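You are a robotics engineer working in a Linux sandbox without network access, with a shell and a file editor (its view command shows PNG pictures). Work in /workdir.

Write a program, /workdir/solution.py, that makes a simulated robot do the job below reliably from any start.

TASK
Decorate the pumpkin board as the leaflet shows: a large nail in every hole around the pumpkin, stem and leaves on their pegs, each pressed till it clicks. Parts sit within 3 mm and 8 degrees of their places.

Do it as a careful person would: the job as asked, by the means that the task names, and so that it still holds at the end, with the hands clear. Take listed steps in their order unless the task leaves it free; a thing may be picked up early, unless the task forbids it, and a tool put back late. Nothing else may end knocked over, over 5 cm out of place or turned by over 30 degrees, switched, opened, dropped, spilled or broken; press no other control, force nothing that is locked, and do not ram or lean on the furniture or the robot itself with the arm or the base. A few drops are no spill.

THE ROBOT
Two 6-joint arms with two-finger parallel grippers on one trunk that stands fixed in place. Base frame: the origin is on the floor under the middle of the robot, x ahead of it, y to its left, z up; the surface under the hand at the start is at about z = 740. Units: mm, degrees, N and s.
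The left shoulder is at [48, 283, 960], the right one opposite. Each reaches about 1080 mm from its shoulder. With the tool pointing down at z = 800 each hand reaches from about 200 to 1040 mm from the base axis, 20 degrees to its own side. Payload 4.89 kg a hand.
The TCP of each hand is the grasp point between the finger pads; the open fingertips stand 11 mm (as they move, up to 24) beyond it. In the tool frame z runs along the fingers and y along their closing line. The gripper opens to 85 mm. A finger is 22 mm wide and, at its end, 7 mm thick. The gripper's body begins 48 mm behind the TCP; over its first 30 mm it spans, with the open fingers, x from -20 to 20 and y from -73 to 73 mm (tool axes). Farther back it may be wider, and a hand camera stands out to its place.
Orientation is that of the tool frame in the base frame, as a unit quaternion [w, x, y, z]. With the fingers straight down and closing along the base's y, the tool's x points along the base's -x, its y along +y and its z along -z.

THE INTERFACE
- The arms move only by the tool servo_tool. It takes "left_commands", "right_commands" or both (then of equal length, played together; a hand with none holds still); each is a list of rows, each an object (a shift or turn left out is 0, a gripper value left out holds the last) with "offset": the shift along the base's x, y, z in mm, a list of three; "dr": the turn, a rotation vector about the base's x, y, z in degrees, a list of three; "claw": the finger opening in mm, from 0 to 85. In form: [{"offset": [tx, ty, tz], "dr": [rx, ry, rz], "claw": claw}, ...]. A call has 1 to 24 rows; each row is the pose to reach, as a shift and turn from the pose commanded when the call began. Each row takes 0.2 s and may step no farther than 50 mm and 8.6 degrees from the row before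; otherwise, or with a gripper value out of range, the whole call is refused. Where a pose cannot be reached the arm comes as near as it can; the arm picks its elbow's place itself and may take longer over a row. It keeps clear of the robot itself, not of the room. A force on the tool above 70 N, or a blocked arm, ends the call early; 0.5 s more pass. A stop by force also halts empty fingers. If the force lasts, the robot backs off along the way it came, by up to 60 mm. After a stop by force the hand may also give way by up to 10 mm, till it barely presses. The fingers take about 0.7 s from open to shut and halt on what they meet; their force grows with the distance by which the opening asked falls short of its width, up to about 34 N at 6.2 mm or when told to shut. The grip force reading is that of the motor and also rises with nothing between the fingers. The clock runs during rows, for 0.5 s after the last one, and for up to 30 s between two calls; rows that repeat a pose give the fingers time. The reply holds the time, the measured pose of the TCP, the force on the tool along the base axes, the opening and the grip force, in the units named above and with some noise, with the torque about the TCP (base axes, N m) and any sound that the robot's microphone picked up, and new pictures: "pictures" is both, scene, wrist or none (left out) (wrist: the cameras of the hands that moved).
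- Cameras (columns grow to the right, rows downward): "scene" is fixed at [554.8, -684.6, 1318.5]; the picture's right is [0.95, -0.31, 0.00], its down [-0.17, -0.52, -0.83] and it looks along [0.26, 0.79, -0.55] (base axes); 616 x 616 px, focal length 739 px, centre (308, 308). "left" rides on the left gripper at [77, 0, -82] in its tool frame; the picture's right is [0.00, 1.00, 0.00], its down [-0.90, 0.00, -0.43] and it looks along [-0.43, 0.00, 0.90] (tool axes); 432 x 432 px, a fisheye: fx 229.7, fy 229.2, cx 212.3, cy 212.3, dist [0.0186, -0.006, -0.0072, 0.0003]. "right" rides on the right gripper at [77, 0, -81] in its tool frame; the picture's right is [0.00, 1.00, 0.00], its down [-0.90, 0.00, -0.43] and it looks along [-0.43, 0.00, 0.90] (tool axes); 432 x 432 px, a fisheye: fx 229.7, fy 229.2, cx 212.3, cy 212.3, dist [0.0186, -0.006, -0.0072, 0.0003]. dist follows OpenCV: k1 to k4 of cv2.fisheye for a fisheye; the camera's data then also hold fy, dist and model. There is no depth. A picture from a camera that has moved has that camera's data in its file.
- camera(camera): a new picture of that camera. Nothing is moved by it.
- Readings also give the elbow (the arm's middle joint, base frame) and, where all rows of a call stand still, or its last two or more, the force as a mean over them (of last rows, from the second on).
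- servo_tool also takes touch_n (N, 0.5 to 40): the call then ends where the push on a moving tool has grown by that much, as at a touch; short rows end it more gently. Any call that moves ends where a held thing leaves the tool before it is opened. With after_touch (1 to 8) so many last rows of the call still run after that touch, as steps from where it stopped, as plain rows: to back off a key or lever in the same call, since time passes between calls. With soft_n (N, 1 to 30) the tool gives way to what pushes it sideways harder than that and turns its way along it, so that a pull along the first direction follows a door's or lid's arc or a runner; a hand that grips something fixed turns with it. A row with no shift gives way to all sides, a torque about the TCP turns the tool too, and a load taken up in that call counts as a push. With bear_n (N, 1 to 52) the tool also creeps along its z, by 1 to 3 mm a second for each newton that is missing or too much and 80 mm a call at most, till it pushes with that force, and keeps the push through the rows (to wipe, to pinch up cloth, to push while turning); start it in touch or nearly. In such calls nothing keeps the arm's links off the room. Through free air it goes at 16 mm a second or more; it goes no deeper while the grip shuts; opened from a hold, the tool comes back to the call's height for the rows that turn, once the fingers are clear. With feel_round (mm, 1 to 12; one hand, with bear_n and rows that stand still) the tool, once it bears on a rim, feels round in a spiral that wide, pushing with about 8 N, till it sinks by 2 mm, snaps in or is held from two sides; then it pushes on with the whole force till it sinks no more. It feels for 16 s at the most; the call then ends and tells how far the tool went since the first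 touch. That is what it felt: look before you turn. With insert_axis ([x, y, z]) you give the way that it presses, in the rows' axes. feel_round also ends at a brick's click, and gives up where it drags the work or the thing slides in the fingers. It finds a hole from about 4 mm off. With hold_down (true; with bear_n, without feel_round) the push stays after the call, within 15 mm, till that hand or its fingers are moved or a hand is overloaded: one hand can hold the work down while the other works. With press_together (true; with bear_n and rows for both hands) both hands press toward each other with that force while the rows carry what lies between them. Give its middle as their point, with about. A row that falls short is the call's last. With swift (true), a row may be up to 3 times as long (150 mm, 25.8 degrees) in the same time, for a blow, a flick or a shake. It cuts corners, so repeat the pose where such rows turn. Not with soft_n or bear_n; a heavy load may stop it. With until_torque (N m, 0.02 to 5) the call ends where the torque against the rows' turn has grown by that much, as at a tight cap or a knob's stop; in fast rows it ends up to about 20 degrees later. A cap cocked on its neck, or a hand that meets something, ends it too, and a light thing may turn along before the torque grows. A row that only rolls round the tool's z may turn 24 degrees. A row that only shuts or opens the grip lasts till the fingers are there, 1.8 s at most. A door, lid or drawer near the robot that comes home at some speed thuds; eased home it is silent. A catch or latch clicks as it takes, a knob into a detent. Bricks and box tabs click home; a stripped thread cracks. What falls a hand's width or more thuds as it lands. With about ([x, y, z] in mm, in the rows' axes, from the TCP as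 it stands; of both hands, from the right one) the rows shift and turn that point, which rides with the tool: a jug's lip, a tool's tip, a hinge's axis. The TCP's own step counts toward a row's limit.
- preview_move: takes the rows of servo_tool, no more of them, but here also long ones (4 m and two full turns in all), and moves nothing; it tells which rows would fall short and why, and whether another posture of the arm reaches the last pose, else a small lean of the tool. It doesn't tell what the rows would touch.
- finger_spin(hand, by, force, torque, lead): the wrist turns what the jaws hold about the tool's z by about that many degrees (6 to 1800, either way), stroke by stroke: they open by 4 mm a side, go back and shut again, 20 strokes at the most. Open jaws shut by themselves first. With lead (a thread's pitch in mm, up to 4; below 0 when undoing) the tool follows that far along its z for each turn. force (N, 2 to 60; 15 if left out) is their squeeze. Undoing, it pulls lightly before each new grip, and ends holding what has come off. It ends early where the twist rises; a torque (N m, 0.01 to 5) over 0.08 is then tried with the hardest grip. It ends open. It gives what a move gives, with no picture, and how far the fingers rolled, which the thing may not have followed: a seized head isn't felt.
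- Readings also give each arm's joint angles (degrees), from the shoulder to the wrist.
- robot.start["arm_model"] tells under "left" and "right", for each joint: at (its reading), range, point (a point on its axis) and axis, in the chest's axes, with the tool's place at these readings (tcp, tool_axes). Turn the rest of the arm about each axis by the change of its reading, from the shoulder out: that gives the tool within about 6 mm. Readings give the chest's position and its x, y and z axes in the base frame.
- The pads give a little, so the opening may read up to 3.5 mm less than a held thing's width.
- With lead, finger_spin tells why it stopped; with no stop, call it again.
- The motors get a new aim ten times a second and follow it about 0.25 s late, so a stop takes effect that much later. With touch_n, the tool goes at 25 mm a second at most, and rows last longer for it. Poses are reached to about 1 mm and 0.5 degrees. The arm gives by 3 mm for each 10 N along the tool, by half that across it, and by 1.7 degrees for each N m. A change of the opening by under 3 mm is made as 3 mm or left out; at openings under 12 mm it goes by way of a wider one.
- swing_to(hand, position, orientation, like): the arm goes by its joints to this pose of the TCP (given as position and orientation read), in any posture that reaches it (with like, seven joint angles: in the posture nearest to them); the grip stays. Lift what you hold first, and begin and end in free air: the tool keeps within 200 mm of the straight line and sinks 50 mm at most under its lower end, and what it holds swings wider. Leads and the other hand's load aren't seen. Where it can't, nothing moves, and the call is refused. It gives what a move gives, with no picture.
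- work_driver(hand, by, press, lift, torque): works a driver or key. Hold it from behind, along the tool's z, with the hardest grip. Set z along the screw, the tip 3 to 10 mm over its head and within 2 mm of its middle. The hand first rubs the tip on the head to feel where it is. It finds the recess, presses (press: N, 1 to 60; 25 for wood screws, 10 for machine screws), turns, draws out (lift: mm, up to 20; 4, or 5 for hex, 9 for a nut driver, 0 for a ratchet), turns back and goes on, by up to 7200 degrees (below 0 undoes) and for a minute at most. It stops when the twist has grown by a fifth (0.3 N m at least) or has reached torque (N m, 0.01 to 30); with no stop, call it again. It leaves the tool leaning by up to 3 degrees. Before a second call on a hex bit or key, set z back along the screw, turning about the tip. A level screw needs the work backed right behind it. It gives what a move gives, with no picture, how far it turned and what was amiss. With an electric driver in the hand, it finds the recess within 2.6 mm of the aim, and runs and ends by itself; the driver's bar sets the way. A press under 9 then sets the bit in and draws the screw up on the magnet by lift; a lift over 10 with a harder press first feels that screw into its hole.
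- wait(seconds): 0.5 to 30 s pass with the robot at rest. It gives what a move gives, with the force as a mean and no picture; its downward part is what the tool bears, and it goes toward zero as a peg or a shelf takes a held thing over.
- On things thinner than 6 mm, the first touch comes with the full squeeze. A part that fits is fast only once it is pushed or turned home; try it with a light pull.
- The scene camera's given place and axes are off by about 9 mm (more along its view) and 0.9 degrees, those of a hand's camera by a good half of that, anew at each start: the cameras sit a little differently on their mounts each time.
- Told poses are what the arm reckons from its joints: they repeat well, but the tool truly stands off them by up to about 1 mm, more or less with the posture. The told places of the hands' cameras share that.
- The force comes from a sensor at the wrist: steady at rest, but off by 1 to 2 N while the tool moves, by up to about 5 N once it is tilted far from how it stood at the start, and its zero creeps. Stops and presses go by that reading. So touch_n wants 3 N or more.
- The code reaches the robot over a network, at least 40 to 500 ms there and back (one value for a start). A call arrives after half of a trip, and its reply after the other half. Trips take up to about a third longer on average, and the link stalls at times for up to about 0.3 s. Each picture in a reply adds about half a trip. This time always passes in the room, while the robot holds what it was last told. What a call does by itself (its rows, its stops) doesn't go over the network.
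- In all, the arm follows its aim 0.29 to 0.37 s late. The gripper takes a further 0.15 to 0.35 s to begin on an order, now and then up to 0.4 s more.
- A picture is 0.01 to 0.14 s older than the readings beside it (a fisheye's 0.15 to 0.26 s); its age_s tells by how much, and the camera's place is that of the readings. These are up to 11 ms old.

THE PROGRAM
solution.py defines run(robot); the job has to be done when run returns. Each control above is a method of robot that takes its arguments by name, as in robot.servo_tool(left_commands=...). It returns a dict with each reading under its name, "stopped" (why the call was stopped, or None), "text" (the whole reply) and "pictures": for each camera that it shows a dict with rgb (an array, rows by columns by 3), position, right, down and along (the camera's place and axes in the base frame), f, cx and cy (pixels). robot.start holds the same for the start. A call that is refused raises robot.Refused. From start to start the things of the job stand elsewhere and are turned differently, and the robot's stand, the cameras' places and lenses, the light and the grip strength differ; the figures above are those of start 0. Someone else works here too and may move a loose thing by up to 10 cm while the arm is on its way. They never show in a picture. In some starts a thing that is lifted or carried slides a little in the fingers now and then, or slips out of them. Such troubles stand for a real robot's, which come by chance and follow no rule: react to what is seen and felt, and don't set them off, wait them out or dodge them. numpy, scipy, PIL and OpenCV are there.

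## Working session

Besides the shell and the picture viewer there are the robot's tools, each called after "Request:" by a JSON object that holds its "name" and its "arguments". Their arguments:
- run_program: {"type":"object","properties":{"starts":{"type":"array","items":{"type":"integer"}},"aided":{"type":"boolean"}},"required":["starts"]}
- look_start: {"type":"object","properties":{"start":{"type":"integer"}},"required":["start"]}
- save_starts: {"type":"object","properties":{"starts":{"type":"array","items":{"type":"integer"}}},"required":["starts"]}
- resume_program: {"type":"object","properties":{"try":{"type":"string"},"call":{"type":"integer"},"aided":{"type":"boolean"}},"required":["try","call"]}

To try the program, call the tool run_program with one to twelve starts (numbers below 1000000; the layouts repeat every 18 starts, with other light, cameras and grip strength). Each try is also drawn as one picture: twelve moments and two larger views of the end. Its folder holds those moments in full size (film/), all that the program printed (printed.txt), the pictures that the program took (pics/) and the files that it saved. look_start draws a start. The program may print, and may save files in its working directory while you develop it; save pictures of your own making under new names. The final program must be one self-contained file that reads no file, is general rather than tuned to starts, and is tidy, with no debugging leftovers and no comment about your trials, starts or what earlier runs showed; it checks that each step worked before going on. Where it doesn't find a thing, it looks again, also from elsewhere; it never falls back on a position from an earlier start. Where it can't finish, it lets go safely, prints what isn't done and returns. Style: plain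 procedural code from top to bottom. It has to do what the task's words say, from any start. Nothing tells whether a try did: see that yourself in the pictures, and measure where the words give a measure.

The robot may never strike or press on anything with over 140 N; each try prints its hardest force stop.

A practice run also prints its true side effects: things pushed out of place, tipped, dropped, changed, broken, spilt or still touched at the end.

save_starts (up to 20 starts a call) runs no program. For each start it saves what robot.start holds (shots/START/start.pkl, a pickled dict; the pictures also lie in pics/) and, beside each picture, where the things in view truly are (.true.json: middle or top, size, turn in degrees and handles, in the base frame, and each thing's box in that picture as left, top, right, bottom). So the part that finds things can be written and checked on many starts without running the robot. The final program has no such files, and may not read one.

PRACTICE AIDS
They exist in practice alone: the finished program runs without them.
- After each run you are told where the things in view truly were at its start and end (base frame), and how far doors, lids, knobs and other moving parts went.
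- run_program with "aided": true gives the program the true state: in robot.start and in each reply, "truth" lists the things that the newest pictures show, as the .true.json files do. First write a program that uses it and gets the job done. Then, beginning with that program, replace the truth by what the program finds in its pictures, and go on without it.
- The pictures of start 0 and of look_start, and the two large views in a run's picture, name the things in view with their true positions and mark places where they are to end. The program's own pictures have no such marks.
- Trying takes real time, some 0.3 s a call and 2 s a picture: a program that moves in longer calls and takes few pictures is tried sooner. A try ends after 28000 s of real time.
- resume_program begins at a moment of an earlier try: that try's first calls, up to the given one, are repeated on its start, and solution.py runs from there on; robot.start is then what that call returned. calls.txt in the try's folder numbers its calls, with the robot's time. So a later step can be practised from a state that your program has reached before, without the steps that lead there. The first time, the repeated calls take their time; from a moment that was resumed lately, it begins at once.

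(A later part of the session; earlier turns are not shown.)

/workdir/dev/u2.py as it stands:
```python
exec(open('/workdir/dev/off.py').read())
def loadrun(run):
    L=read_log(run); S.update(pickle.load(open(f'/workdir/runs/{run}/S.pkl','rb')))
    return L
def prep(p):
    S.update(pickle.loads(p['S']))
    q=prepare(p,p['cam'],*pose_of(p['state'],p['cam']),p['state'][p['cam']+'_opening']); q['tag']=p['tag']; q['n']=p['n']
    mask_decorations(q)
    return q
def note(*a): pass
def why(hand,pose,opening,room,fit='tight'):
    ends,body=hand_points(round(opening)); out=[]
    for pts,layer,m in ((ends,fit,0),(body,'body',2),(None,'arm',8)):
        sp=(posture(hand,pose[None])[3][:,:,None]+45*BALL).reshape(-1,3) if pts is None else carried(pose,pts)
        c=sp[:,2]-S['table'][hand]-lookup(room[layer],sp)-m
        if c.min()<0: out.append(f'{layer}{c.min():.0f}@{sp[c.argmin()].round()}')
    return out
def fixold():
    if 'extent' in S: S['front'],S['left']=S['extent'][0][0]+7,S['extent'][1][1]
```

```bash
cd /workdir; cat src/60_plan.py src/65_grips.py
```

```text
# ---------------------------------------------------------------- reach, room and ways
# A hand's pose is (x, y, z, yaw, tilt), with the TCP's place.

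ARM_BASE = np.array([60.0, 420.0, 960.0])
UPPER_ARM, FOREARM, ARM_OFFSET, WRIST_LINK, WRIST_TO_TCP = 425.0, 392.2, 134.0, 100.0, 241.8
BALL = np.array([(0, 0, -1)] + [(*(r * along(a)), z) for r, z in ((0.7, -0.7), (1, 0)) for a in range(0, 360, 45)])
NO_LOAD = np.zeros((0, 3))
CRUISE = 52.0


def parked(hand):
    """Where a hand waits while the other one works."""
    return np.array([420, 370 * SIDE[hand], 1000, 0, 0], float)


def pose_for(point, spot, yaw, tilt):
    """The pose that brings a point of the tool's frame to a spot."""
    return np.r_[spot - attitude(yaw, tilt) @ point, yaw, tilt]


def moved(pose, shift):
    return pose + np.r_[shift, 0, 0]


def raised(pose, height):
    return moved(pose, height * UP)


def carried(poses, points):
    """Points of the tool's frame in the base frame."""
    return poses[..., None, :3] + points @ np.swapaxes(attitude(poses[..., 3], poses[..., 4]), -1, -2)


def posture(hand, poses):
    """The arm's stretch, heading and wrist roll at each pose, and points along its wrist and forearm."""
    base = ARM_BASE * [1, SIDE[hand], 1]
    axes = attitude(poses[:, 3], poses[:, 4])
    x, z = axes[..., 0], axes[..., 2]
    wrist = poses[:, :3] - WRIST_TO_TCP * z - base
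    lean = np.degrees(np.arcsin(np.minimum(ARM_OFFSET / np.hypot(*wrist.T[:2]), 1)))
    heading = heading_of(wrist.T) + SIDE[hand] * lean
    ahead, aside = at_height(along(heading), 0), at_height(along(heading + 90), 0)
    link = np.cross(z, aside)
    link /= np.linalg.norm(link, axis=1, keepdims=True)
    knuckle = wrist - WRIST_LINK * link
    out, up = (knuckle * ahead).sum(1), knuckle[:, 2]
    span = np.hypot(out, up)
    roll = np.degrees(np.arctan2((x * np.cross(link, z)).sum(1), -(x * link).sum(1)))
    rise = np.arctan2(up, out) + np.arccos(np.minimum((UPPER_ARM ** 2 + span ** 2 - FOREARM ** 2) / (2 * UPPER_ARM * span), 1))
    elbow = UPPER_ARM * (np.cos(rise)[:, None] * ahead + np.sin(rise)[:, None] * UP)
    end = knuckle + SIDE[hand] * ARM_OFFSET * aside
    bones = ((wrist + 90 * z, wrist - 20 * z, 4), (wrist, knuckle - 20 * link, 4), (knuckle, end, 5), (end, elbow, 9))
    return span, heading, roll, base + np.concatenate([np.linspace(a, b, n, axis=1) for a, b, n in bones], 1)


def strain(hand, poses, slack=0.0):
    """How near each pose is to the arm's limits: 0 well inside, infinite out of reach."""
    span, _, roll, _ = posture(hand, poses)
    cost = (np.maximum(span - 740, 0) / 45) ** 2 + np.maximum(np.abs(roll) - 155, 0) / 15
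    return np.where((span < 809 + slack) & (span > 220 - slack) & (np.abs(roll) < 171 + slack), cost, np.inf)


def skin(box, spacing):
    """Points all over a box's faces."""
    lines = [np.linspace(a, b, int(np.ceil(abs(b - a) / spacing)) + 1) for a, b in np.reshape(box, (3, 2))]
    points = np.stack(np.meshgrid(*lines, indexing='ij'), -1)
    outer = np.ones(points.shape[:3], bool)
    outer[1:-1, 1:-1, 1:-1] = False
    return points[outer]


@lru_cache(None)
def hand_points(opening):
    """Points on the finger ends, and on the rest of the hand with its camera."""
    boxes = finger_boxes(opening)
    ends = [skin(box, 4) for box in boxes[0::4] + boxes[1::4]]
    boxes = boxes[2::4] + boxes[3::4] + [(-20, 20, -40, 40, -70, -48), (55, 99, -22, 22, -104, -60),
                                         (40, 77, -15, 15, -140, -100), (-62, -40, -20, 20, -125, -78)]
    barrel = [(*(radius * along(a)), z) for z, radius in ((-64, 38), (-80, 40), (-100, 43), (-120, 45), (-140, 45))
              for a in range(0, 360, 15)]
    return np.concatenate(ends), np.concatenate([skin(box, 10) for box in boxes] + [barrel])


def shapes_of(thing):
    """A loose thing as outlines, each with its height over the table."""
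    if thing['name'] != 'nail':
        return [(placed(thing['pose'], part_outline(thing['name'])), thing['foot'] + PART_THICK)]
    if thing['stance'] != 'lying':
        top = NAIL_STANDS if thing['stance'] == 'standing' else NAIL_LENGTH + 1
        return [(placed(thing['pose'], HEAD_RADIUS * SQUARE), thing['foot'] + top)]
    boxes = ((0, NAIL_LENGTH / 2, 1, 4.0), (-6, 13, 1, 5.4), (-12, 7, 1, 7.0), (-HEAD_BACK, 1, HEAD_RADIUS, 2 * HEAD_RADIUS))
    return [(placed(thing['pose'], SQUARE * [length, width] + [x, 0]), thing['foot'] + top) for x, length, width, top in boxes]


def obstacles(hand, without=None, foot=0.0):
    """Height maps of all that is in a hand's way, widened for its finger ends, its body and its arm."""
    things = [thing for thing in S['loose'] if thing is not without and thing['score'] > SURE + 0.04 * len(thing['failed'])]
    shapes = [shape for thing in things for shape in shapes_of(thing)]
    for name, peg in PEGS.items():
        outline, height = (part_outline(name), PART_THICK) if name in S['set'] else (PEG_HALF * SQUARE, PEG_TALL)
        shapes.append((placed(S['board'], peg + outline), BOARD_THICK + height))
    shapes += [(placed(S['board'], hole + HEAD_RADIUS * SQUARE), BOARD_THICK + NAIL_STANDS + 2)
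               for k, hole in enumerate(HOLES) if k in S['set']]
    shapes.append((parked(OTHER[hand])[:2] + 120 * along(np.arange(0, 360, 30)), WALL))
    heights = supports()
    for outline, height in sorted(shapes, key=lambda shape: shape[1]):
        paint(heights, outline, float(height))
    heights = np.maximum(heights, S['others'])
    heights[heights > foot + 0.5] += 1.5
    body = grown(heights, 5)
    return dict(tight=grown(heights, 1), roomy=grown(heights, 3), body=body, arm=cv2.dilate(body, np.ones((25, 25))))


def is_clear(hand, poses, opening, room, gap=0.0, load=NO_LOAD, fit='roomy'):
    """At which of the poses the arm, the hand and its load stay the gap above everything."""
    ends, body = hand_points(round(opening))
    clear = np.ones(len(poses), bool)
    for points, layer, margin in ((np.r_[ends, load], fit, 0), (body, 'body', 2), (None, 'arm', 8)):
        if clear.any():
            if points is None:
                spots = (posture(hand, poses[clear])[3][:, :, None] + 45 * BALL).reshape(clear.sum(), -1, 3)
            else:
                spots = carried(poses[clear], points)
            clear[clear] = (spots[..., 2] - S['table'][hand] - lookup(room[layer], spots) >= gap + margin).all(1)
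    return clear


def unwound(hand, pose):
    """The same pose, with its yaw counted within the wrist's range."""
    heading = posture(hand, pose[None])[1][0]
    return np.r_[pose[:3], heading + wrap(pose[3] - heading), pose[4]]


def between(start, goal, pivot=0.0, step=40.0):
    """Rows from one pose to another; seen from above, a point pivot mm behind the TCP goes straight."""
    def back(poses):
        return pivot * attitude(poses[..., 3], poses[..., 4])[..., :2, 2]

    swing = np.hypot(*(goal - start)[3:])
    length = np.linalg.norm((goal - start)[:3] - np.r_[back(goal) - back(start), 0]) + pivot * np.radians(swing)
    shares = np.linspace(0, 1, int(max(length / step, swing / 7.2)) + 2)[1:, None]
    poses = start + shares * (goal - start)
    poses[:, :2] += back(poses) - back(start) - shares * (back(goal) - back(start))
    return poses


def route(hand, start, goal, opening, room, load=NO_LOAD):
    """Rows of a clear way between two poses in free air, or None."""
    start, goal = unwound(hand, start), unwound(hand, goal)
    middle = (start + goal) / 2
    hub = np.r_[640, 0.5 * middle[1] + 60 * SIDE[hand], max(middle[2], S['table'][hand] + 150), middle[3], 0]
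    ends = np.r_[hand_points(round(opening))[0], load]
    cruise = [raised(pose, max(S['table'][hand] + CRUISE - carried(pose, ends)[:, 2].min(), 0)) for pose in (start, goal)]
    ways = [cruise, []] if np.linalg.norm((goal - start)[:2]) > 130 else [[]]
    for height in (20, 45, 80):
        level = max(start[2], goal[2]) + height - 20
        ways += [[raised(middle, height)], [raised(start, height), raised(goal, height)],
                 [raised(start, level - start[2]), raised(goal, level - goal[2])]]
    ways += [[hub], [raised(start, 25), hub, raised(goal, 25)], [raised(start, 70), raised(hub, 60), raised(goal, 70)]]
    for way in ways:
        corners = [start, *way, goal]
        for pivot in (0.0, WRIST_TO_TCP):
            fine = np.concatenate([between(a, b, pivot, 12.0) for a, b in zip(corners, corners[1:])])
            roll = posture(hand, fine)[2]
            if (np.isfinite(strain(hand, fine, 2.5)).all() and (np.abs(np.diff(roll)) < 90).all()
                    and is_clear(hand, fine, opening, room, 5.0, load).all()):
                legs = [between(a, b, pivot) for a, b in zip(corners, corners[1:])]
                return np.concatenate([np.r_[leg, leg[-1:]] for leg in legs])
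    return None


# ---------------------------------------------------------------- choosing grips and places

CAMERA = np.array([77.0, 0.0, -82.0])
HELD_HEAD = np.array([-7.3, 0.0, 20.6])
PICK_TILT = 50.0
SET_TILT = PICK_TILT - 90 + NAIL_SLOPE
NAIL_AXIS = attitude(0, SET_TILT).T @ -UP
HELD_TIP = HELD_HEAD + NAIL_LENGTH * NAIL_AXIS
# Spot, yaw and width of the grip across each part's sides.
PART_GRIPS = {'stem': ((0, 8), 90, 24.8), 'yellow leaf': ((-7, 1.2), -10.5, 34.0), 'green leaf': ((7, 1.6), 13.2, 34.0)}
TILTS = (0, 10, -10, 20, -20, 30, -30, 40, 50)


def pad_point(width, tilt, height):
    """The middle of the pads at this height over their lowest corner."""
    s, c = np.sin(np.radians(abs(tilt))), np.cos(np.radians(tilt))
    inward = min(11, height / (2 * s + 1e-9))
    return np.array([np.sign(tilt) * (inward - 11), 0, fingertip(width) - (height - inward * s) / c])


def grips_for(thing):
    """The ways to take a thing: each brings a point of the tool to a spot of the thing.

    For an upright nail, laid tells how spot, yaw and tilt change when it is laid down.
    """
    def grip(kind, point, spot, yaw, tilt, width, opening, cost, **laid):
        return dict(kind=kind, point=point, spot=spot, yaw=yaw, tilt=tilt, width=width, opening=opening, cost=cost, **laid)

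    head = (-HEAD_BACK, 0, HEAD_RADIUS)
    if thing['name'] != 'nail':
        middle, heading, width = PART_GRIPS[thing['name']]
        ways = [('sides', middle, heading, width, 0)]
        for skew in range(-75, 91, 15):
            x, y = placed(np.r_[0, 0, -heading - skew], part_outline(thing['name'])).T
            spot = placed(np.r_[0, 0, heading + skew], (x.mean(), (y.min() + y.max()) / 2))
            ways.append(('askew', spot, heading + skew, np.ptp(y), 2.5 + abs(np.sin(np.radians(2 * skew))) + abs(skew) / 90))
        return [grip(kind, pad_point(width, tilt, 4.5), (*spot, 6), yaw + flip, tilt, width, span + spare,
                     price + abs(tilt - 10) / 20 + (spare < 10))
                for kind, spot, yaw, span, price in ways for flip in (0, 180) for tilt in TILTS for spare in (7, 13)]
    if thing['stance'] == 'standing':
        return [grip('rim', np.array([-1.0, 0, 17.0]), (0, 0, NAIL_STANDS - 1), yaw, -30, 10.4, 20, 0,
                     laid=dict(spot=(-HEAD_BACK, 0, 14), yaw=180, tilt=45)) for yaw in range(0, 360, 60)]
    if thing['stance'] == 'upended':
        return [grip('stalk', (0, 0, fingertip(3) - 5) - height * UP @ attitude(0, tilt), (0, 0, 0), yaw, tilt, 2.5, 14,
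                     height / 20 + abs(tilt + 15) / 20, laid=dict(spot=head, yaw=0, tilt=tilt + 50))
                for yaw in range(0, 360, 15) for tilt in (-30, -15, 0) for height in (24, 35)]
    grips = [grip('head', HELD_HEAD, head, 180, PICK_TILT, 10.4, opening, cost) for opening, cost in ((20, 0), (16, 1))]
    for flip, tilt in [(flip, tilt) for flip in (0, 180) for tilt in TILTS]:
        price = abs(tilt - 5) / 20
        grips += [grip('shank', pad_point(3, tilt, 3.0 - 0.1 * x), (x, 0, 3.5 - 0.1 * x), flip + skew, tilt, 2.5,
                       opening + 0.45 * abs(skew), price + abs(skew) / 15 + abs(x + 3) / 8 + (12 - opening) / 4)
                  for x in (-3, 4, 11, 18) for skew in (0, 15, -15, 30, -30) for opening in (12, 8)]
        grips += [grip('faces', np.array([x, 0, fingertip(1) + 1.9]), head, 90 + flip + skew, tilt,
                       1.0, 12, 1.5 + price + abs(skew) / 12 + (x / 9) ** 2)
                  for x in (0, 5, -5, 8, -8, 11, -11) for skew in (0, 10, -10, 20, -20)]
    return grips


def grip_pose(hand, thing, grip):
    spot = np.r_[placed(thing['pose'], grip['spot'][:2]), S['table'][hand] + thing['foot'] + grip['spot'][2]]
    return pose_for(grip['point'], spot, thing['pose'][2] + grip['yaw'], grip['tilt'])


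def load_of(hand, thing, grip):
    """Points on the underside of the held thing, in the tool's frame."""
    if grip['kind'] == 'head':
        return np.linspace(HELD_HEAD, HELD_TIP, 10)
    outline = np.linspace((-20, 0), (20, 0), 10) if thing['name'] == 'nail' else edge_points(part_outline(thing['name']), 4)[0]
    pose = grip_pose(hand, thing, grip)
    return (at_height(placed(thing['pose'], outline), S['table'][hand] + thing['foot']) - pose[:3]) @ attitude(*pose[3:])


def hover(hand, pose, opening, room, load=NO_LOAD, least=30):
    """The lowest pose over this one from which the hand can move off sideways, or None."""
    poses = np.array([raised(pose, least + more) for more in (0, 12, 28, 60)])
    good = np.isfinite(strain(hand, poses)) & is_clear(hand, poses, opening, room, 6.0, load)
    return poses[good.argmax()] if good.any() else None


def can_grip(hand, thing, grip, room, fit):
    pose = grip_pose(hand, thing, grip)
    return (np.isfinite(strain(hand, pose[None])[0])
            and all(is_clear(hand, pose[None], opening, room, fit=fit)[0] for opening in (grip['opening'], grip['width']))
            and hover(hand, pose, grip['opening'], room, load_of(hand, thing, grip)) is not None)


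def on_board(name):
    """The part as it is to lie."""
    return dict(name=name, pose=np.r_[placed(S['board'], PEGS[name]), S['board'][2]], foot=BOARD_THICK)


def nail_pose(hand, spot, height, yaw, tip=HELD_TIP, tilt=SET_TILT):
    """The pose that holds the nail upright, its tip at this height over a spot of the board."""
    return pose_for(tip, np.r_[spot, board_top(hand) + height], yaw, tilt)


def setting_yaws(hand, hole, room):
    """The yaws at which the hand can set a nail into the hole and see it do so, the best first."""
    spot, middle = placed(S['board'], HOLES[hole]), placed(S['board'], PUMPKIN_MIDDLE)
    others = placed(S['board'], HOLES[[k for k in range(len(HOLES)) if k in S['set']]]) - spot
    options = []
    for yaw in range(-180, 180, 10):
        poses = np.array([nail_pose(hand, spot, -14, yaw), nail_pose(hand, spot, 25, yaw),
                          nail_pose(hand, middle - 20 * along(yaw), -3, yaw)])
        seen = placed(np.r_[0, 0, -yaw], others)
        hidden = ((np.abs(seen[:, 1]) < 12) & (np.abs(seen[:, 0] + 20) < 50)).any()
        cost = strain(hand, poses).max() + abs(posture(hand, poses)[2][0]) / 40 + 3 * hidden
        if cost < 20 and is_clear(hand, poses, 20, room, 1.0).all():
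            options.append((cost, yaw))
    return [yaw for _, yaw in sorted(options)]


def leads_home(hand, thing, grip, goal, room):
    """Whether the hand can set the thing into its place without another grip."""
    if thing['name'] != 'nail':
        return can_grip(hand, on_board(goal), grip, room, 'tight')
    if ('yaws', goal) not in room:
        room['yaws', goal] = setting_yaws(hand, goal, room)
    return grip['kind'] == 'head' and len(room['yaws', goal]) > 0


def grip_key(hand, grip):
    return hand, grip['kind'], grip['yaw'], grip['tilt']


def best_grip(thing, goal, rooms, direct):
    """The cheapest way to take a thing, as (cost, hand, grip, direct), or None."""
    grips = [grip for grip in grips_for(thing) if not direct or grip['kind'] in ('head', 'sides')]
    options = []
    for hand in rooms if grips else ():
        poses = np.array([grip_pose(hand, thing, grip) for grip in grips])
        costs = strain(hand, raised(poses, 30))
        if direct and thing['name'] != 'nail':
            costs += strain(hand, np.array([raised(grip_pose(hand, on_board(goal), grip), 30) for grip in grips]))
        for cost, grip in zip(costs, grips):
            cost += grip['cost'] + (hand != S['active']) + 3 * thing['failed'].count(grip_key(hand, grip))
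            cost += 1.5 * sum(key[1] == grip['kind'] for key in thing['failed'])
            options += [(cost + more, hand, grip, fit) for more, fit in ((0, 'roomy'), (2.5, 'tight')) if cost < np.inf]
    for cost, hand, grip, fit in sorted(options, key=lambda option: option[0]):
        if can_grip(hand, thing, grip, rooms[hand], fit) and (not direct or leads_home(hand, thing, grip, goal, rooms[hand])):
            return cost + 7 * (not direct), hand, grip, direct
    return None


def plan_pick(thing, goal):
    """The cheaper of taking the thing straight to its place and of laying it down handier first."""
    rooms = {hand: obstacles(hand, thing, thing['foot']) for hand in HANDS}
    plan = None if thing.get('leaning') else best_grip(thing, goal, rooms, True)
    if plan and plan[0] < 7:
        return plan
    plans = [plan for plan in (plan, best_grip(thing, goal, rooms, False)) if plan]
    return min(plans, key=lambda plan: plan[0]) if plans else None


def plan_rest(hand, thing, grip, goal):
    """Where to lay the held thing so that it is easy to take again: the thing as it would lie, or None."""
    rooms = {other: obstacles(other) for other in HANDS}
    spots = cells(20).reshape(-1, 2)
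    free = ndimage.distance_transform_edt(rooms[hand]['tight'][::4, ::4] == 0) * 4
    free = np.minimum(lookup(enlarge(free, 4), spots), spots[:, 0] - S['front'] - 25)
    costs = np.linalg.norm(spots - (590, 150 * SIDE[hand]), axis=1) + 5 * np.maximum(90 - free, 0)
    options = []
    for tried, k in enumerate(np.argsort(np.where(free > 45, costs, np.inf))[:min(60, (free > 45).sum())]):
        for heading in range(0, 360, 20):
            lying = dict(thing, pose=np.r_[spots[k], heading], foot=0.0, stance='lying', leaning=False, failed=[])
            if can_grip(hand, lying, grip, rooms[hand], 'roomy'):
                plans = [best_grip(dict(lying, pose=lying['pose'] + [0, 0, roll]), goal, rooms, True) for roll in (-15, 15)]
                if all(plans) and abs(wrap(heading)) > 25:
                    options.append((sum(plan[0] for plan in plans) + strain(hand, grip_pose(hand, lying, grip)[None])[0], lying))
        if options and min(cost for cost, _ in options) < 4 + tried:
            break
    return min(options, key=lambda option: option[0])[1] if options else None


def viewpoints(hand, spot, attitudes, room, opening, lowest=125):
    """Clear poses that bring the hand's camera close over a spot of the table, the best first."""
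    shifts = [np.zeros(2)] + [r * along(a) for r in (30, 60, 100) for a in range(0, 360, 45)]
    places = np.array([(*shift, height) for shift in shifts for height in lowest + np.array([0, 15, 35, 60, 95, 145])])
    poses, costs = [], []
    for yaw, tilt, price in attitudes:
        axes = attitude(yaw, tilt)
        sight = -places @ axes
        aimed = (np.abs(np.degrees(np.arctan2(-sight[:, 0], sight[:, 2])) - 15) < 40) & (np.abs(sight[:, 1]) < 0.6 * sight[:, 2])
        tcp = np.r_[spot, S['table'][hand]] + places - axes @ CAMERA
        poses.append(np.c_[tcp, np.tile((yaw, tilt), (len(places), 1))][aimed])
        costs.append((price + places[:, 2] + 1.2 * np.linalg.norm(places[:, :2], axis=1))[aimed])
    poses, costs = np.concatenate(poses), np.concatenate(costs)
    costs = costs + 5 * strain(hand, poses)
    for k in np.argsort(costs)[:np.isfinite(costs).sum()]:
        if is_clear(hand, poses[k][None], opening, room, 10.0)[0]:
            yield poses[k]
```

```bash
cd /workdir; cat src/70_arm.py src/75_survey.py
```

```text
# ---------------------------------------------------------------- moving the hands

def call(name, **arguments):
    reply = getattr(S['robot'], name)(**arguments)
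    if 'left_position' in reply:
        S['reading'] = reply
    S['clicked'] |= 'snap' in reply['text']
    return reply


def measured(hand):
    w, x, y, z = S['reading'][hand + '_orientation']
    return np.array(S['reading'][hand + '_position'], float), Rotation.from_quat([x, y, z, w]).as_matrix()


def opening_of(hand):
    return S['reading'][hand + '_opening']


def mask_decorations(pic):
    """Masks the nails that stand in the board and the parts that are fast on it."""
    top = board_top(pic['hand'])
    solids = [(HOLES[hole] + radius * along(np.arange(0, 360, 30)), heights) for hole in set(S['set']) - set(PEGS)
              for radius, heights in ((3, (0, NAIL_STANDS)), (7.5, (NAIL_STANDS - 2, NAIL_STANDS + 1)))]
    solids += [(PEGS[name] + part_outline(name) + 3.5 * normals_of(part_outline(name)), (0, PART_THICK + 1))
               for name in set(S['done']) & set(PEGS)]
    for outline, heights in solids:
        corners = np.concatenate([at_height(placed(S['board'], outline), top + height) for height in heights])
        cv2.fillConvexPoly(pic['clear'], hull_of(pic, corners), 0)


def look(hand):
    raw = call('camera', camera=hand)['pictures'][hand]
    pic = prepare(raw, hand, *measured(hand), opening_of(hand))
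    mask_decorations(pic)
    return pic


def take_bearings(hand):
    """Goes on from where the hand is found to be."""
    position, axes = S['told'][hand] = measured(hand)
    yaw = heading_of(axes[:2, 1]) - 90
    tilt = np.degrees(np.arctan2(axes[2, 0], -axes[2, 2]))
    S['pose'][hand] = unwound(hand, np.r_[position, yaw, tilt])


def trim(hand):
    """In free air: takes up what the arm's own aim has drifted from the pose that it was told."""
    (position, axes), (told, told_axes) = measured(hand), S['told'][hand]
    S['told'][hand] = (position + told) / 2, told_axes
    if np.degrees(Rotation.from_matrix(axes @ told_axes.T).magnitude()) > 0.9:
        take_bearings(hand)


def lose(hand):
    """Notes where to look for the held thing: where it came from, and first where the hand is."""
    S['search'] = [S['held']['thing']['pose'][:2], measured(hand)[0][:2]]
    S['held'] = None


def follow(hand, poses, opening=None, touch=None):
    """Plays the poses, one to a row. Returns whether a touch ended the move; any other stop is trouble."""
    for first in range(0, len(poses), 24):
        position, axes = S['told'][hand]
        rows = [dict(offset=(pose[:3] - position).tolist(),
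                     dr=Rotation.from_matrix(attitude(*pose[3:]) @ axes.T).as_rotvec(degrees=True).tolist(),
                     **({} if opening is None else {'claw': float(opening)})) for pose in poses[first:first + 24]]
        reply = call('servo_tool', **{hand + '_commands': rows}, **({} if touch is None else {'touch_n': touch}))
        last = np.array(poses[first:first + 24][-1])
        touched = 'as much as was asked' in reply['text']
        if 'left the tool' in reply['text'] and S['held']:
            lose(hand)
        if not touched and (reply['stopped'] or 'stopped in row' in reply['text'] or 'out of reach' in reply['text']):
            take_bearings(hand)
            raise RuntimeError(f'the {hand} hand was stopped on its way')
        if touched:
            last[2] = measured(hand)[0][2]
        S['pose'][hand], S['told'][hand] = last, (last[:3], attitude(*last[3:]))
        if touched:
            return True
    return False


def glide(hand, goal, opening=None):
    """Goes straight to a pose in free air, and comes to rest there."""
    trim(hand)
    rows = between(unwound(hand, S['pose'][hand]), unwound(hand, goal))
    follow(hand, np.r_[rows, rows[-1:]], opening)


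def travel(hand, goal, opening, room):
    """Goes to a pose by a clear way; a hand with a load keeps its grip. Returns whether there was a way."""
    trim(hand)
    load, opening = (S['held']['load'], opening_of(hand)) if S['held'] else (NO_LOAD, opening)
    lifts = np.array([0, 10, 22, 38, 70])
    starts = np.array([raised(S['pose'][hand], lift) for lift in lifts])
    free = np.isfinite(strain(hand, starts, 2.5))
    for width in np.linspace(opening_of(hand), opening, 2 + int(abs(opening - opening_of(hand)) / 10)):
        free &= is_clear(hand, starts, width, room, 5.0, load)
    rows = route(hand, starts[free.argmax()], goal, opening, room, load) if free.any() else None
    if rows is None:
        return False
    if not free[0]:
        rise(hand, lifts[free.argmax()])
    if abs(opening - opening_of(hand)) > 1.5:
        set_fingers(hand, opening)
    follow(hand, rows)
    return True


def lower(hand, depth, touch=3.5, step=0.6):
    """Lowers the hand by up to this depth; returns whether it met something."""
    return follow(hand, between(S['pose'][hand], raised(S['pose'][hand], -depth), step=step), touch=touch)


def rise(hand, height, step=10.0):
    rows = between(S['pose'][hand], raised(S['pose'][hand], height), step=step)
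    follow(hand, np.r_[rows, rows[-1:]])


def set_fingers(hand, opening):
    if call('servo_tool', **{hand + '_commands': [{'claw': float(opening)}]})['stopped']:
        take_bearings(hand)
    return opening_of(hand)


def park(hand):
    if np.linalg.norm((S['pose'][hand] - parked(hand))[:3]) < 10:
        return
    if not travel(hand, parked(hand), 50, obstacles(hand)):
        high = within_reach(hand, raised(S['pose'][hand], max(S['table'][hand] + 130 - S['pose'][hand][2], 0)))
        for pose in (high, np.r_[640, 150 * SIDE[hand], 950, high[3], 0], parked(hand)):
            glide(hand, pose)


def activate(hand):
    """Makes way for one hand by parking the other."""
    park(OTHER[hand])
    S['active'] = hand


# ---------------------------------------------------------------- looking over the table

HIGH_VIEWS = {'right': ((650, -50, 270, 0), (650, -280, 270, 0), (650, -480, 270, 0), (560, -520, 420, 0),
                        (700, -680, 420, 0), (760, -480, 420, 0), (720, -300, 420, 0), (850, -50, 270, 0),
                        (850, -280, 270, 0), (850, -480, 270, 0), (900, -560, 270, -90), (900, -330, 270, -140)),
              'left': ((650, 350, 270, 0), (650, 130, 270, 0), (850, 130, 270, 0), (850, 350, 270, 0), (900, 300, 270, -140))}
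RING_VIEWS = ((10, 0, 190, 0, 0), (20, 0, 105, 0, 0), (-40, 0, 120, 70, -25), (-20, 60, 120, 120, 10),
              (0, -40, 120, -70, -20), (-30, -20, 120, -110, 15))


def within_reach(hand, pose):
    """The pose, drawn back toward the robot as far as the arm needs."""
    poses = np.array([moved(pose, (-back, 0, 0)) for back in range(0, 300, 5)])
    return poses[np.argmax(strain(hand, poses) < 2)]


def look_from(hand, poses):
    """Pictures from those of the poses that can be got to, if need be higher up."""
    activate(hand)
    room, pics = obstacles(hand), []
    for pose in poses:
        for lift in (0, 40, 90):
            goal = within_reach(hand, raised(np.array(pose, float), lift))
            if is_clear(hand, goal[None], 85, room, 10.0)[0] and travel(hand, goal, 85, room):
                pics.append(look(hand))
                break
    return pics


def look_over(hand, spots, lowest, attitudes=None, opening=85):
    """Pictures from close over the spots, with the hand in one of the attitudes or turned as it suits."""
    activate(hand)
    room, pics = obstacles(hand), []
    for spot in spots:
        handy = [(S['pose'][hand][3] + yaw, tilt, abs(yaw) / 10 + abs(tilt) / 3)
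                 for yaw in range(-160, 161, 40) for tilt in (0, 25, -25)]
        poses = islice(viewpoints(hand, spot, attitudes or handy, room, opening, lowest), 5)
        if any(travel(hand, pose, opening, room) for pose in poses):
            pics.append(look(hand))
    return pics


def look_from_high():
    pics = []
    for hand in HANDS:
        activate(hand)
        park(hand)
        for x, y, height, yaw in HIGH_VIEWS[hand]:
            glide(hand, within_reach(hand, np.array([x, y, S['table'][hand] + height, yaw, 0.0])), 85)
            pics.append(look(hand))
        glide(hand, parked(hand))
        learn_table_hue(hand, [pic for pic in pics if pic['hand'] == hand])
    return pics


def calibrate(hand):
    """Views the board's rings from all sides, to learn how the hand's camera truly sits."""
    pics = []
    for spread in (1.0, 0.5):
        pics += look_from(hand, [(S['board'][0] + dx, S['board'][1] + SIDE[hand] * dy, S['table'][hand] + height,
                                  SIDE[hand] * yaw * spread, tilt) for dx, dy, height, yaw, tilt in RING_VIEWS])
        pose = adjust_mount(hand, pics, S['board'])
        if pose is not None:
            S['board'] = pose
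            S['calibrated'].append(hand)
            return pics
    raise RuntimeError(f'the {hand} camera did not make out the holes')


def follow_board(pic, fit=track_board):
    """Takes the board's pose from a close picture; returns whether the picture showed it."""
    pose = fit(pic, S['board'], [k for k in range(len(HOLES)) if k not in S['set']])
    if pose is not None:
        S['board'] = pose
    return pose is not None


def find_board(hand):
    """Looks at the board from above and finds its pose anew."""
    for dx, dy, height in ((-20, 0, 170), (-40, 40, 240), (-30, -40, 200), (0, 0, 140)):
        middle = placed(S['board'], PUMPKIN_MIDDLE)
        for pic in look_from(hand, [(middle[0] + dx, middle[1] + dy, S['table'][hand] + height, 0, 10)]):
            if follow_board(pic):
                return
            rough, score = search_board([pic], middle, 130, np.arange(0, 360, 6.0))
            if score > 0.6:
                S['board'] = rough
    raise RuntimeError('the board is not to be seen')


def remember(found):
    """Adds a thing to the known loose ones, or freshens its record; returns whether it is new and sure."""
    known = [thing for thing in S['loose'] if thing['name'] == found['name']
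             and (found['name'] != 'nail' or same_nail(found['pose'], thing['pose']))]
    if not known:
        known = [dict(score=0.0, failed=[])]
        S['loose'] += known
    thing = max(known, key=lambda thing: thing['score'])
    news = found['score'] > SURE >= thing['score']
    if found['score'] >= thing['score']:
        thing.update(found)
    return news


def forget(thing):
    """The thing is no longer there; its record stays for the grips that have failed at its place."""
    thing.update(score=0.0, examined=True)


def add_things(pics, part_points, nail_points):
    """Remembers what the pictures show; returns whether any of it is new and sure."""
    news = False
    for name in PEGS:
        part = name not in S['set'] and find_part(name, pics, part_points)
        if part:
            paint(S['others'], placed(part['pose'], part_outline(name)), 0, 14)
            news |= remember(part)
    for nail in find_loose_nails(pics, nail_points):
        news |= remember(nail)
    return news


def search_around(hand, spot):
    """Looks about a spot for what was moved or dropped; returns whether anything new was found."""
    pics = look_over(hand, [spot] + [spot + 75 * along(bearing) for bearing in (45, 135, 225, 315)], 160)
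    return bool(pics) and add_things(pics, grid(spot, 190, 2.0), grid(spot, 160, 1.0))


def survey():
    """Maps the table and finds the board and every loose thing; each survey looks from other places."""
    again = len(S['calibrated']) == len(HANDS)
    S['surveys'].append(len(S['set']))
    shift = again * 60 * along(len(S['surveys']) * 125)
    pics = look_from_high()
    if not S['set']:
        S['board'], score = search_board(pics, np.array([760, 50]), 330, np.arange(0, 360, 6.0), 4.0)
        if score < 0.6:
            raise RuntimeError('the board is not to be seen')
    map_table(pics)
    for pose in S['blocks']:  # A nail may stand anywhere in a block.
        paint(S['others'], placed(pose, BLOCK), BOARD_THICK + NAIL_STANDS)
    for hand in HANDS:
        if hand in S['calibrated']:
            find_board(hand)
        else:
            pics += calibrate(hand)
        lanes = S['left'] + shift[1] - np.array((900, 765, 630) if hand == 'right' else (210, 350, 490))
        z = S['table'][hand] + 145
        poses = [(x + shift[0], y, z, 0, 0) for x, ys in ((600, lanes), (760, lanes[::-1]), (900, lanes)) for y in ys]
        pics += look_from(hand, poses + [(900, y - 50, z + 15, -140, 0) for y in lanes[::-1]])
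        for pose, outline in again * slabs():
            points, normals = edge_points(outline, 80)
            spots = placed(pose, points + 25 * normals)
            pics += look_over(hand, spots[SIDE[hand] * (spots[:, 1] - S['board'][1]) >= 0], 125)
    map_table(pics)
    S['loose'] = []
    add_things(pics, cells(2), cells(1)[360:1400, 100:900])
    S['loose'] += [dict(nail, failed=[]) for nail in find_standing_nails(pics)]
    note('SURVEY', [(t['name'][:2], t['pose'].round().tolist(), round(float(t['score']), 2)) for t in S['loose']])
```

```bash
cd /workdir; ls runs | tail -20; cat dev/tail_st.py; echo ------; cat dev/tail_st2.py; echo -----; cat dev/i7.py; echo ----; cat dev/sum.sh; cat dev/i9.py
```

```text
021_start24
021_start31
021_start32
021_start35
021_start36
022_start48
023_start48
024_start35
025_start29
025_start34
025_start45
025_start51
025_start59
025_start66
026_start66
027_start66
028_start66
029_start66
030_start66
031_start66
def run(robot):
    S.update(pickle.load(open(f'/workdir/dev/state_{RUN}.pkl','rb')))
    S.update(robot=robot, reading=robot.start)
    for hand in HANDS: take_bearings(hand)
    global things_for
    things_for=lambda goal:[t for t in S['loose'] if t['stance']=='standing' or 'origin' in t]
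    for _ in range(5):
        try:
            if GOAL in S["done"] or not (S["held"] or [t for t in things_for(0) if t["score"]>0]): break
            advance(GOAL)
        except RuntimeError as e: note("TROUBLE",repr(e))
        except KeyError: break
    print('\n'.join(n[:220] for n in NOTES), S['blocks'])
------
def truth_near(hand,tag):
    pic=look(hand); t=S['reading'].get('truth') or []
    b=min(S['blocks'],key=lambda p:np.linalg.norm(p[:2]-SPOT)).copy(); ok=follow_block(b,[pic])
    note(tag,[(u['centre'],u.get('tilt'),u['yaw']) for u in t if u['name']=='large nail' and np.linalg.norm(np.array(u['centre'][:2])-SPOT)<45 and u['centre'][2]>755],measured(hand)[0],opening_of(hand),S['reading'][hand+'_wrist_force'],ok,b)
    return ok
def draw_out(hand, nail):
    start, block = S['pose'][hand], min(S['blocks'], key=lambda pose: np.linalg.norm(pose[:2] - nail['pose'][:2]))
    try:
        follow(hand,[raised(start,8)]+[raised(start,16)]*2); truth_near(hand,'pulled')
        for k0 in range(0,32,8):
            follow(hand,[moved(start, np.r_[1.5 * along(170 * k), 16]) for k in range(k0,k0+8) for _ in range(3)])
            if truth_near(hand,f'rocked {k0+8}'): break
    finally: truth_near(hand,'end')
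    raise KeyError
-----
exec(open('/workdir/dev/u2.py').read())
run=sys.argv[1]; L=loadrun(run); pose=np.array(eval(sys.argv[2]),float)
for p in L:
    if p['n']<100: continue
    q=prep(p); sp=at_height(pose[:2],758)
    if not visible(q,at_height(placed(pose,BLOCK*0.7),758)).mean()>0.7 or np.linalg.norm(q['place']-sp)>260: continue
    best=max((fit_outline([q],BLOCK,pose+[dx,dy,a],0,BOARD_THICK,4,(8.0,4.0,2.0)) for a,dx,dy in ((0,0,0),(8,3,5),(16,6,10),(-8,0,-5))),key=lambda f:f[1])
    nail=[t['centre'] for t in p['truth'] or [] if t['name']=='large nail' and np.linalg.norm(np.array(t['centre'][:2])-pose[:2])<70 and t['centre'][2]>755]
    if best[1]>0.5: pose=best[0]
    print(p['n'],round(p['state']['time']),best[0].round(1),round(best[1],2),nail)
----
#!/bin/bash
# summary of a batch's notes
for d in /workdir/runs/$1_start*; do f=$d/notes.txt
 echo "== ${d##*/} relay $(grep -c 'GOAL.*False' $f) fetches $(grep -c GOAL $f) probes $(grep -c probe $f) press $(grep -c 'press touch' $f) doubt $(grep -c doubt $f) wiggled $(grep -c wiggled $f)"
 grep -E "TROUBLE|TEXT|no plan|cannot|no way|search|FORCED" $f | cut -c1-150 | awk '{k=$3" "$4" "$5; c[k]++; if(c[k]<=3) print}' | head -${2:-14}
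done
exec(open('/workdir/dev/u2.py').read())
import os
def note(*a): print('  ',*a,end='')
runs=[r for r in sorted(os.listdir('runs')) if r[:3] in ('016','017','021','025')]
ims=[]
for r in runs[int(sys.argv[1])::2]:
    L=loadrun(r); ends=[int(l.split()[0]) for l in open(f'runs/{r}/notes.txt') if 'SURVEY' in l]
    for k,e in enumerate(ends[:2]):
        start=max(p['n'] for p in L if p['n']<=e and 'look_from_high' in p['tag'])-45
        ps=[p for p in L if start<=p['n']<=e]; pics=[prep(p) for p in ps]
        for h in HANDS: learn_table_hue(h,[p for p in pics if p['hand']==h and 'look_from_high' in p['tag']])
        print(r,k,len(pics),end=''); map_table(pics); print(len(S['blocks']),S['front'],S['left'])
        H=np.minimum(S['others'],255)[int(-500-CORNER[1]):int(500-CORNER[1]),int(400-CORNER[0]):int(1200-CORNER[0])]
        im=np.dstack([np.sqrt(H/255)*255]*3).astype(np.uint8).copy(); cv2.putText(im,r[-2:],(5,80),0,2.8,(255,0,0),5); ims.append(im)
pickle.dump(ims,open(f'/tmp/ims{sys.argv[1]}.pkl','wb'))
```

```bash
cd /workdir; for r in runs/02[6-9]_* runs/03*; do echo "== $r"; ls $r | tr '\n' ' '; echo; cut -c1-200 $r/notes.txt | head -40; done 2>/dev/null | head -220
```

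```text
== runs/026_start66
S.pkl calls.txt film film.png log.seq notes.txt pics printed.txt solution.py 
1162 t1031 GOAL 5 left head -34.00 True
1168 t1041 doubt (array([720.22, 246.98,   0.  ]), 0.97, 0.0)
1175 t1052 look nail [720.22 247.48   0.  ] 0.79 -> (array([720.22, 247.48,   0.  ]), 0.94, 0.0)
1179 t1063 take left head -34.00 0 [-7.3  0.  20.6] touched False 0.00 [ 0.26 -0.08  0.14]
1181 t1066 width 10.40 26.40
1182 t1066 gripped [([719.0, 248.0, 768.0], 1)] [702.8 247.6 797.7] 10.40 [-2.3, -1.2, 1.5] [0.21, -0.03, 0.19]
1184 t1068 stroke 0 [([729.0, 246.0, 768.0], 3)] [704.1 247.4 797.5] 0.00 [-1.3, -1.3, 1.0] [0.17, -0.02, 0.13]
1185 t1069 TEXT stopped in row 1 (left hand): the held thing left the tool; the commanded pose is now the measured one
1186 t1069 end [([729.0, 247.0, 769.0], 3)] [704.1 247.5 797.6] 0.00 [-1.0, -1.3, 0.8] [0.16, -0.08, 0.11]
1187 t1072 TROUBLE RuntimeError('the left hand was stopped on its way')
== runs/027_start66
S.pkl calls.txt film film.png log.seq notes.txt pics printed.txt solution.py 
1162 t1031 GOAL 5 left rim -30 False
1168 t1041 doubt (array([719.72, 246.98,   0.  ]), 0.98, 0.0)
1175 t1051 look nail [720.22 247.48   0.  ] 0.79 -> (array([720.22, 247.48,   0.  ]), 0.93, 0.0)
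1178 t1060 take left rim -30 0 [-1.  0. 17.] touched True 11.51 [-0.45  0.12 11.51]
1179 t1062 GOAL 5 left rim -30 False
1184 t1068 doubt (array([718.75, 241.47,   0.  ]), 0.99, 0.0)
1191 t1079 look nail [720.22 247.48   0.  ] 0.93 -> (array([718.24, 242.47,   0.  ]), 0.91, 0.0)
1195 t1090 take left rim -30 15 [-1.  0. 17.] touched False 0.00 [-0.2  -0.05  0.01]
1197 t1093 width 10.80 26.70
1198 t1093 gripped [([720.0, 243.0, 768.0], 1)] [709.  240.  798.7] 10.80 [-1.3, -0.5, 0.2] [0.14, 0.08, 0.13]
1199 t1096 TEXT stopped in row 7 (left hand): the held thing left the tool; the commanded pose is now the measured one
1200 t1096 end [([732.0, 246.0, 769.0], 3)] [707.6 240.3 799.6] 0.00 [-0.5, -1.7, 0.1] [0.23, -0.08, 0.1]
1201 t1098 TROUBLE RuntimeError('the left hand was stopped on its way')
== runs/028_start66
S.pkl calls.txt film film.png log.seq notes.txt pics printed.txt solution.py 
1162 t1031 GOAL 5 left rim -30 False
1168 t1041 doubt (array([719.72, 247.48,   0.  ]), 0.97, 0.0)
1175 t1051 look nail [720.22 247.48   0.  ] 0.79 -> (array([719.72, 247.48,   0.  ]), 0.93, 0.0)
1178 t1058 before lower [([719.0, 242.0, 767.0], 0, 69.0)] [710.1 247.5 829.7] 20.40 0.20 [-0.3, -1.6, -0.2] [0.18, -0.07, 0.09]
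1180 t1060 lowered False [([719.0, 242.0, 767.0], 0, 69.0)] [710.  247.6 822.4] 20.40 0.00 [-0.4, -1.8, 1.0] [0.23, 0.01, 0.12]
1182 t1062 lowered False [([719.0, 242.0, 767.0], 0, 69.0)] [710.  247.7 816. ] 20.40 0.00 [-0.9, -1.7, 1.2] [0.2, -0.04, 0.13]
1184 t1064 lowered False [([719.0, 242.0, 767.0], 0, 69.0)] [709.9 247.4 809. ] 20.40 0.00 [-0.9, -1.9, 0.8] [0.24, -0.07, 0.13]
1186 t1066 lowered False [([720.0, 243.0, 767.0], 1, 68.0)] [710.  248.1 803.4] 20.40 0.20 [-1.2, -1.8, 0.9] [0.22, -0.11, 0.14]
1187 t1066 before lower [([720.0, 243.0, 767.0], 1, 68.0)] [710.  248.1 803.4] 20.40 0.20 [-1.2, -1.8, 0.9] [0.22, -0.11, 0.14]
1189 t1069 lowered False [([720.0, 243.0, 768.0], 1, 68.0)] [710.3 248.  802.1] 20.40 0.00 [-0.5, -1.5, 1.1] [0.18, 0.0, 0.11]
1191 t1071 lowered False [([720.0, 243.0, 768.0], 1, 68.0)] [710.  247.9 801.1] 20.40 0.10 [-0.6, -1.5, 0.9] [0.19, -0.02, 0.12]
1193 t1073 lowered False [([720.0, 243.0, 768.0], 1, 68.0)] [710.1 247.8 800.4] 20.40 0.20 [-0.6, -1.5, 0.7] [0.17, -0.05, 0.13]
1195 t1075 lowered False [([720.0, 243.0, 768.0], 1, 68.0)] [710.2 248.  799.4] 20.40 0.20 [-0.6, -1.8, 0.8] [0.21, -0.04, 0.13]
1195 t1075 take left rim -30 0 [-1.  0. 17.] touched False 0.00 [-0.15  0.52  0.51]
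1197 t1078 width 10.40 26.20
1198 t1078 gripped [([722.0, 248.0, 768.0], 2, 77.0)] [710.2 248.2 799.3] 10.40 26.20 [0.0, -2.1, 1.2] [0.26, 0.1, 0.13]
1200 t1083 waited [([734.0, 249.0, 772.0], 3, 80.0)] [710.2 248.  799.4] 0.00 19.60 [-0.4, -1.4, 0.8] [0.18, 0.0, 0.08]
1201 t1084 TEXT stopped in row 1 (left hand): the held thing left the tool; the commanded pose is now the measured one
1202 t1084 end [([734.0, 249.0, 773.0], 2, 80.0)] [710.2 248.  799.4] 0.00 19.70 [-0.4, -1.4, 0.5] [0.18, -0.02, 0.09]
1203 t1086 TROUBLE RuntimeError('the left hand was stopped on its way')
== runs/029_start66
S.pkl calls.txt film film.png log.seq notes.txt pics printed.txt solution.py 
1162 t1031 GOAL 5 left rim -30 False
1168 t1041 doubt (array([719.9 , 247.34,   0.  ]), 0.98, 0.0)
1175 t1051 look nail [720.22 247.48   0.  ] 0.79 -> (array([720.  , 247.51,   0.  ]), 0.95, 0.0)
1179 t1063 take left rim -30 0 [-1.  0. 17.] touched False 0.00 [-0.14  0.49  0.11]
1181 t1066 width 10.40 26.50
1185 t1075 TEXT stopped in row 3 (left hand): the held thing left the tool; the commanded pose is now the measured one
1186 t1076 TROUBLE RuntimeError('the left hand was stopped on its way')
1186 t1076 GOAL 5 left rim -30 False
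1191 t1082 block [15.22  8.65 14.08] 0.89
1191 t1082 doubt (array([736.34, 243.85,   0.  ]), 1.0, 0.0)
1198 t1093 look nail [720.   247.51   0.  ] 0.95 -> (array([733.32, 246.37,   0.  ]), 0.9, 0.0)
1202 t1106 take left rim -30 15 [-1.  0. 17.] touched False 0.00 [-0.18  0.05  0.11]
1204 t1108 width 10.40 26.80
1206 t1110 block [12.3  14.37 12.61] 0.70
1211 t1128 laid [580. 100.  40.] -0.50 10.80
1213 t1133 GOAL 5 left head 50.00 True
1218 t1138 look nail [580. 100.  40.] 1.00 -> (array([579.65, 107.59,  32.99]), 0.99, 0.53)
1222 t1149 take left head 50.00 180 [-7.3  0.  20.6] touched True 0.17 [-0.21 -0.01 -0.1 ]
1224 t1152 width 10.40 26.90
1228 t1162 board [809.11  24.23 270.35]
1233 t1171 nail 5 yaw -30.00 drop 1.44 True [-0.59 -0.3 ]
1235 t1178 probe (0, 0) 4.50 [0.79 0.26]
1236 t1183 pushed 12.40 [0.96 0.36] True [-3.4, -1.1, 16.2]
== runs/030_start66
S.pkl calls.txt film film.png log.seq notes.txt pics printed.txt solution.py 
1162 t1031 GOAL 5 left rim 0 False
1168 t1040 doubt (array([720.22, 247.48,   0.  ]), 0.95, 0.0)
1175 t1051 look nail [720.22 247.48   0.  ] 0.79 -> (array([720.02, 247.67,   0.  ]), 0.93, 0.0)
1179 t1063 take left rim 0 0 [ 0.  0. 12.] touched False 0.00 [-0.12 -0.07  0.03]
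1181 t1066 width 10.40 26.20
1182 t1066 gripped [([722.0, 247.0, 767.0], 1, 77.0)] [719.7 247.6 796.6] 10.40 [-1.2, 0.6, 2.9] False [760.1  230.35   0.26]
1183 t1069 TEXT stopped in row 6 (left hand): the held thing left the tool; the commanded pose is now the measured one
1184 t1069 end [([740.0, 248.0, 768.0], 3, 81.0)] [718.8 248.  797.4] 0.00 [0.7, -0.3, 0.3] False [760.1  230.35   0.26]
1185 t1071 TROUBLE RuntimeError('the left hand was stopped on its way')
1185 t1071 GOAL 5 left rim 0 False
1190 t1077 block [21.82 10.42 14.46] 0.95
1190 t1077 doubt (array([740.24, 247.91,   0.  ]), 0.96, 0.0)
1197 t1088 look nail [720.02 247.67   0.  ] 0.93 -> (array([740.47, 248.42,   0.  ]), 0.97, 0.0)
1201 t1100 take left rim 0 30 [ 0.  0. 12.] touched False 0.00 [ 0.13 -0.02 -0.17]
1203 t1103 width 10.40 26.80
1204 t1103 gripped [([742.0, 250.0, 768.0], 3, 79.0)] [740.6 248.4 796.4] 10.40 [0.3, 0.3, 1.0] False [782.28 240.78  14.7 ]
1206 t1110 rocked 8 [([740.0, 250.0, 775.0], 5, 80.0)] [739.9 249.9 799.2] 10.40 [0.1, 0.5, -0.5] False [782.28 240.78  14.7 ]
1208 t1116 rocked 16 [([739.0, 248.0, 776.0], 3, 79.0)] [742.  249.  802.8] 10.40 [0.5, -0.8, -0.7] False [782.28 240.78  14.7 ]
1210 t1122 rocked 24 [([741.0, 247.0, 779.0], 2, 77.0)] [741.3 247.3 806.6] 10.40 [0.5, 0.7, 0.6] False [782.28 240.78  14.7 ]
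1212 t1129 rocked 32 [([739.0, 247.0, 783.0], 2, 77.0)] [739.5 247.2 810.6] 10.40 [0.1, -0.2, 0.8] False [782.28 240.78  14.7 ]
1214 t1131 end [([740.0, 248.0, 784.0], 2, 77.0)] [740.6 248.8 812.3] 10.40 [0.6, -0.1, -0.1] False [782.28 240.78  14.7 ]
1217 t1136 GOAL 5 left rim 0 False
1222 t1143 block [-0.19 -1.77 -2.11] 0.98
1222 t1143 doubt None
1229 t1152 look nail [740.47 248.42   0.  ] 0.97 -> None
1229 t1152 search [740.47 248.42]
1277 t1249 leaflet 989.00 425
1387 t1493 leaflet 989.00 429
1387 t1493 SURVEY [('na', [800.0, -243.0, 334.0], 1.08), ('na', [969.0, -253.0, 288.0], 1.07), ('na', [634.0, 232.0, 156.0], 1.06), ('na', [527.0, -13.0, 282.0], 1.06), ('na', [793.0, 368.0, 204.0], 1
== runs/031_start66
S.pkl calls.txt film film.png log.seq notes.txt pics printed.txt solution.py 
1162 t1031 GOAL 5 left rim -30 False
1168 t1041 doubt (array([719.94, 247.34,   0.  ]), 0.98, 0.0)
1175 t1051 look nail [720.22 247.48   0.  ] 0.79 -> (array([720.02, 247.53,   0.  ]), 0.95, 0.0)
1179 t1064 take left rim -30 0 [-1.  0. 17.] touched False 0.00 [-0.65 -0.13  0.11]
1181 t1067 width 10.40 26.60
1183 t1068 pulled [([723.0, 248.0, 783.0], 9, 80.0)] [710.8 247.5 814.7] 10.40 [-1.9, -1.5, 0.2] False [760.09 230.2    0.25]
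1185 t1075 rocked 8 [([717.0, 249.0, 779.0], 9, 80.0)] [710.2 248.9 814.6] 10.40 [-1.6, -1.8, 1.2] False [760.09 230.2    0.25]
1186 t1080 TEXT stopped in row 19 (left hand): the held thing left the tool; the commanded pose is now the measured one
1187 t1080 end [([703.0, 248.0, 774.0], 4, 81.0)] [712.2 248.7 815.2] 0.00 [-1.4, -1.6, 1.2] False [760.09 230.2    0.25]
1188 t1082 TROUBLE RuntimeError('the left hand was stopped on its way')
1188 t1082 GOAL 5 left rim -30 False
1194 t1091 block [-15.43   9.93  14.85] 0.95
1194 t1091 doubt (array([706.31, 247.91,   0.  ]), 0.99, 0.0)
1201 t1100 look nail [720.02 247.53   0.  ] 0.95 -> (array([704.08, 247.71,   0.  ]), 0.93, 0.0)
1205 t1112 take left rim -30 60 [-1.  0. 17.] touched False 0.00 [0.11 0.2  0.41]
1207 t1115 width 10.80 26.60
1209 t1117 pulled [([697.0, 238.0, 790.0], 4, 80.0)] [699.5 239.9 823.4] 10.40 [-0.1, 0.3, -0.3] False [744.35 240.41  15.03]
1210 t1119 TEXT stopped in row 1 (left hand): the held thing left the tool; the commanded pose is now the measured one
1211 t1119 block [-11.1  -17.08   3.48] 0.76
1211 t1119 end [([688.0, 229.0, 777.0], 12, 88.0)] [699.6 240.  822.6] 0.00 [1.0, 0.2, 1.1] True [733.25 223.33  18.51]
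1212 t1121 TROUBLE RuntimeError('the left hand was stopped on its way')
1212 t1121 GOAL 5 left rim -30 False
1218 t1130 block [-11.1  -16.29   3.48] 0.72
1218 t1130 doubt None
1225 t1140 look nail [704.08 247.71   0.  ] 0.93 -> None
```

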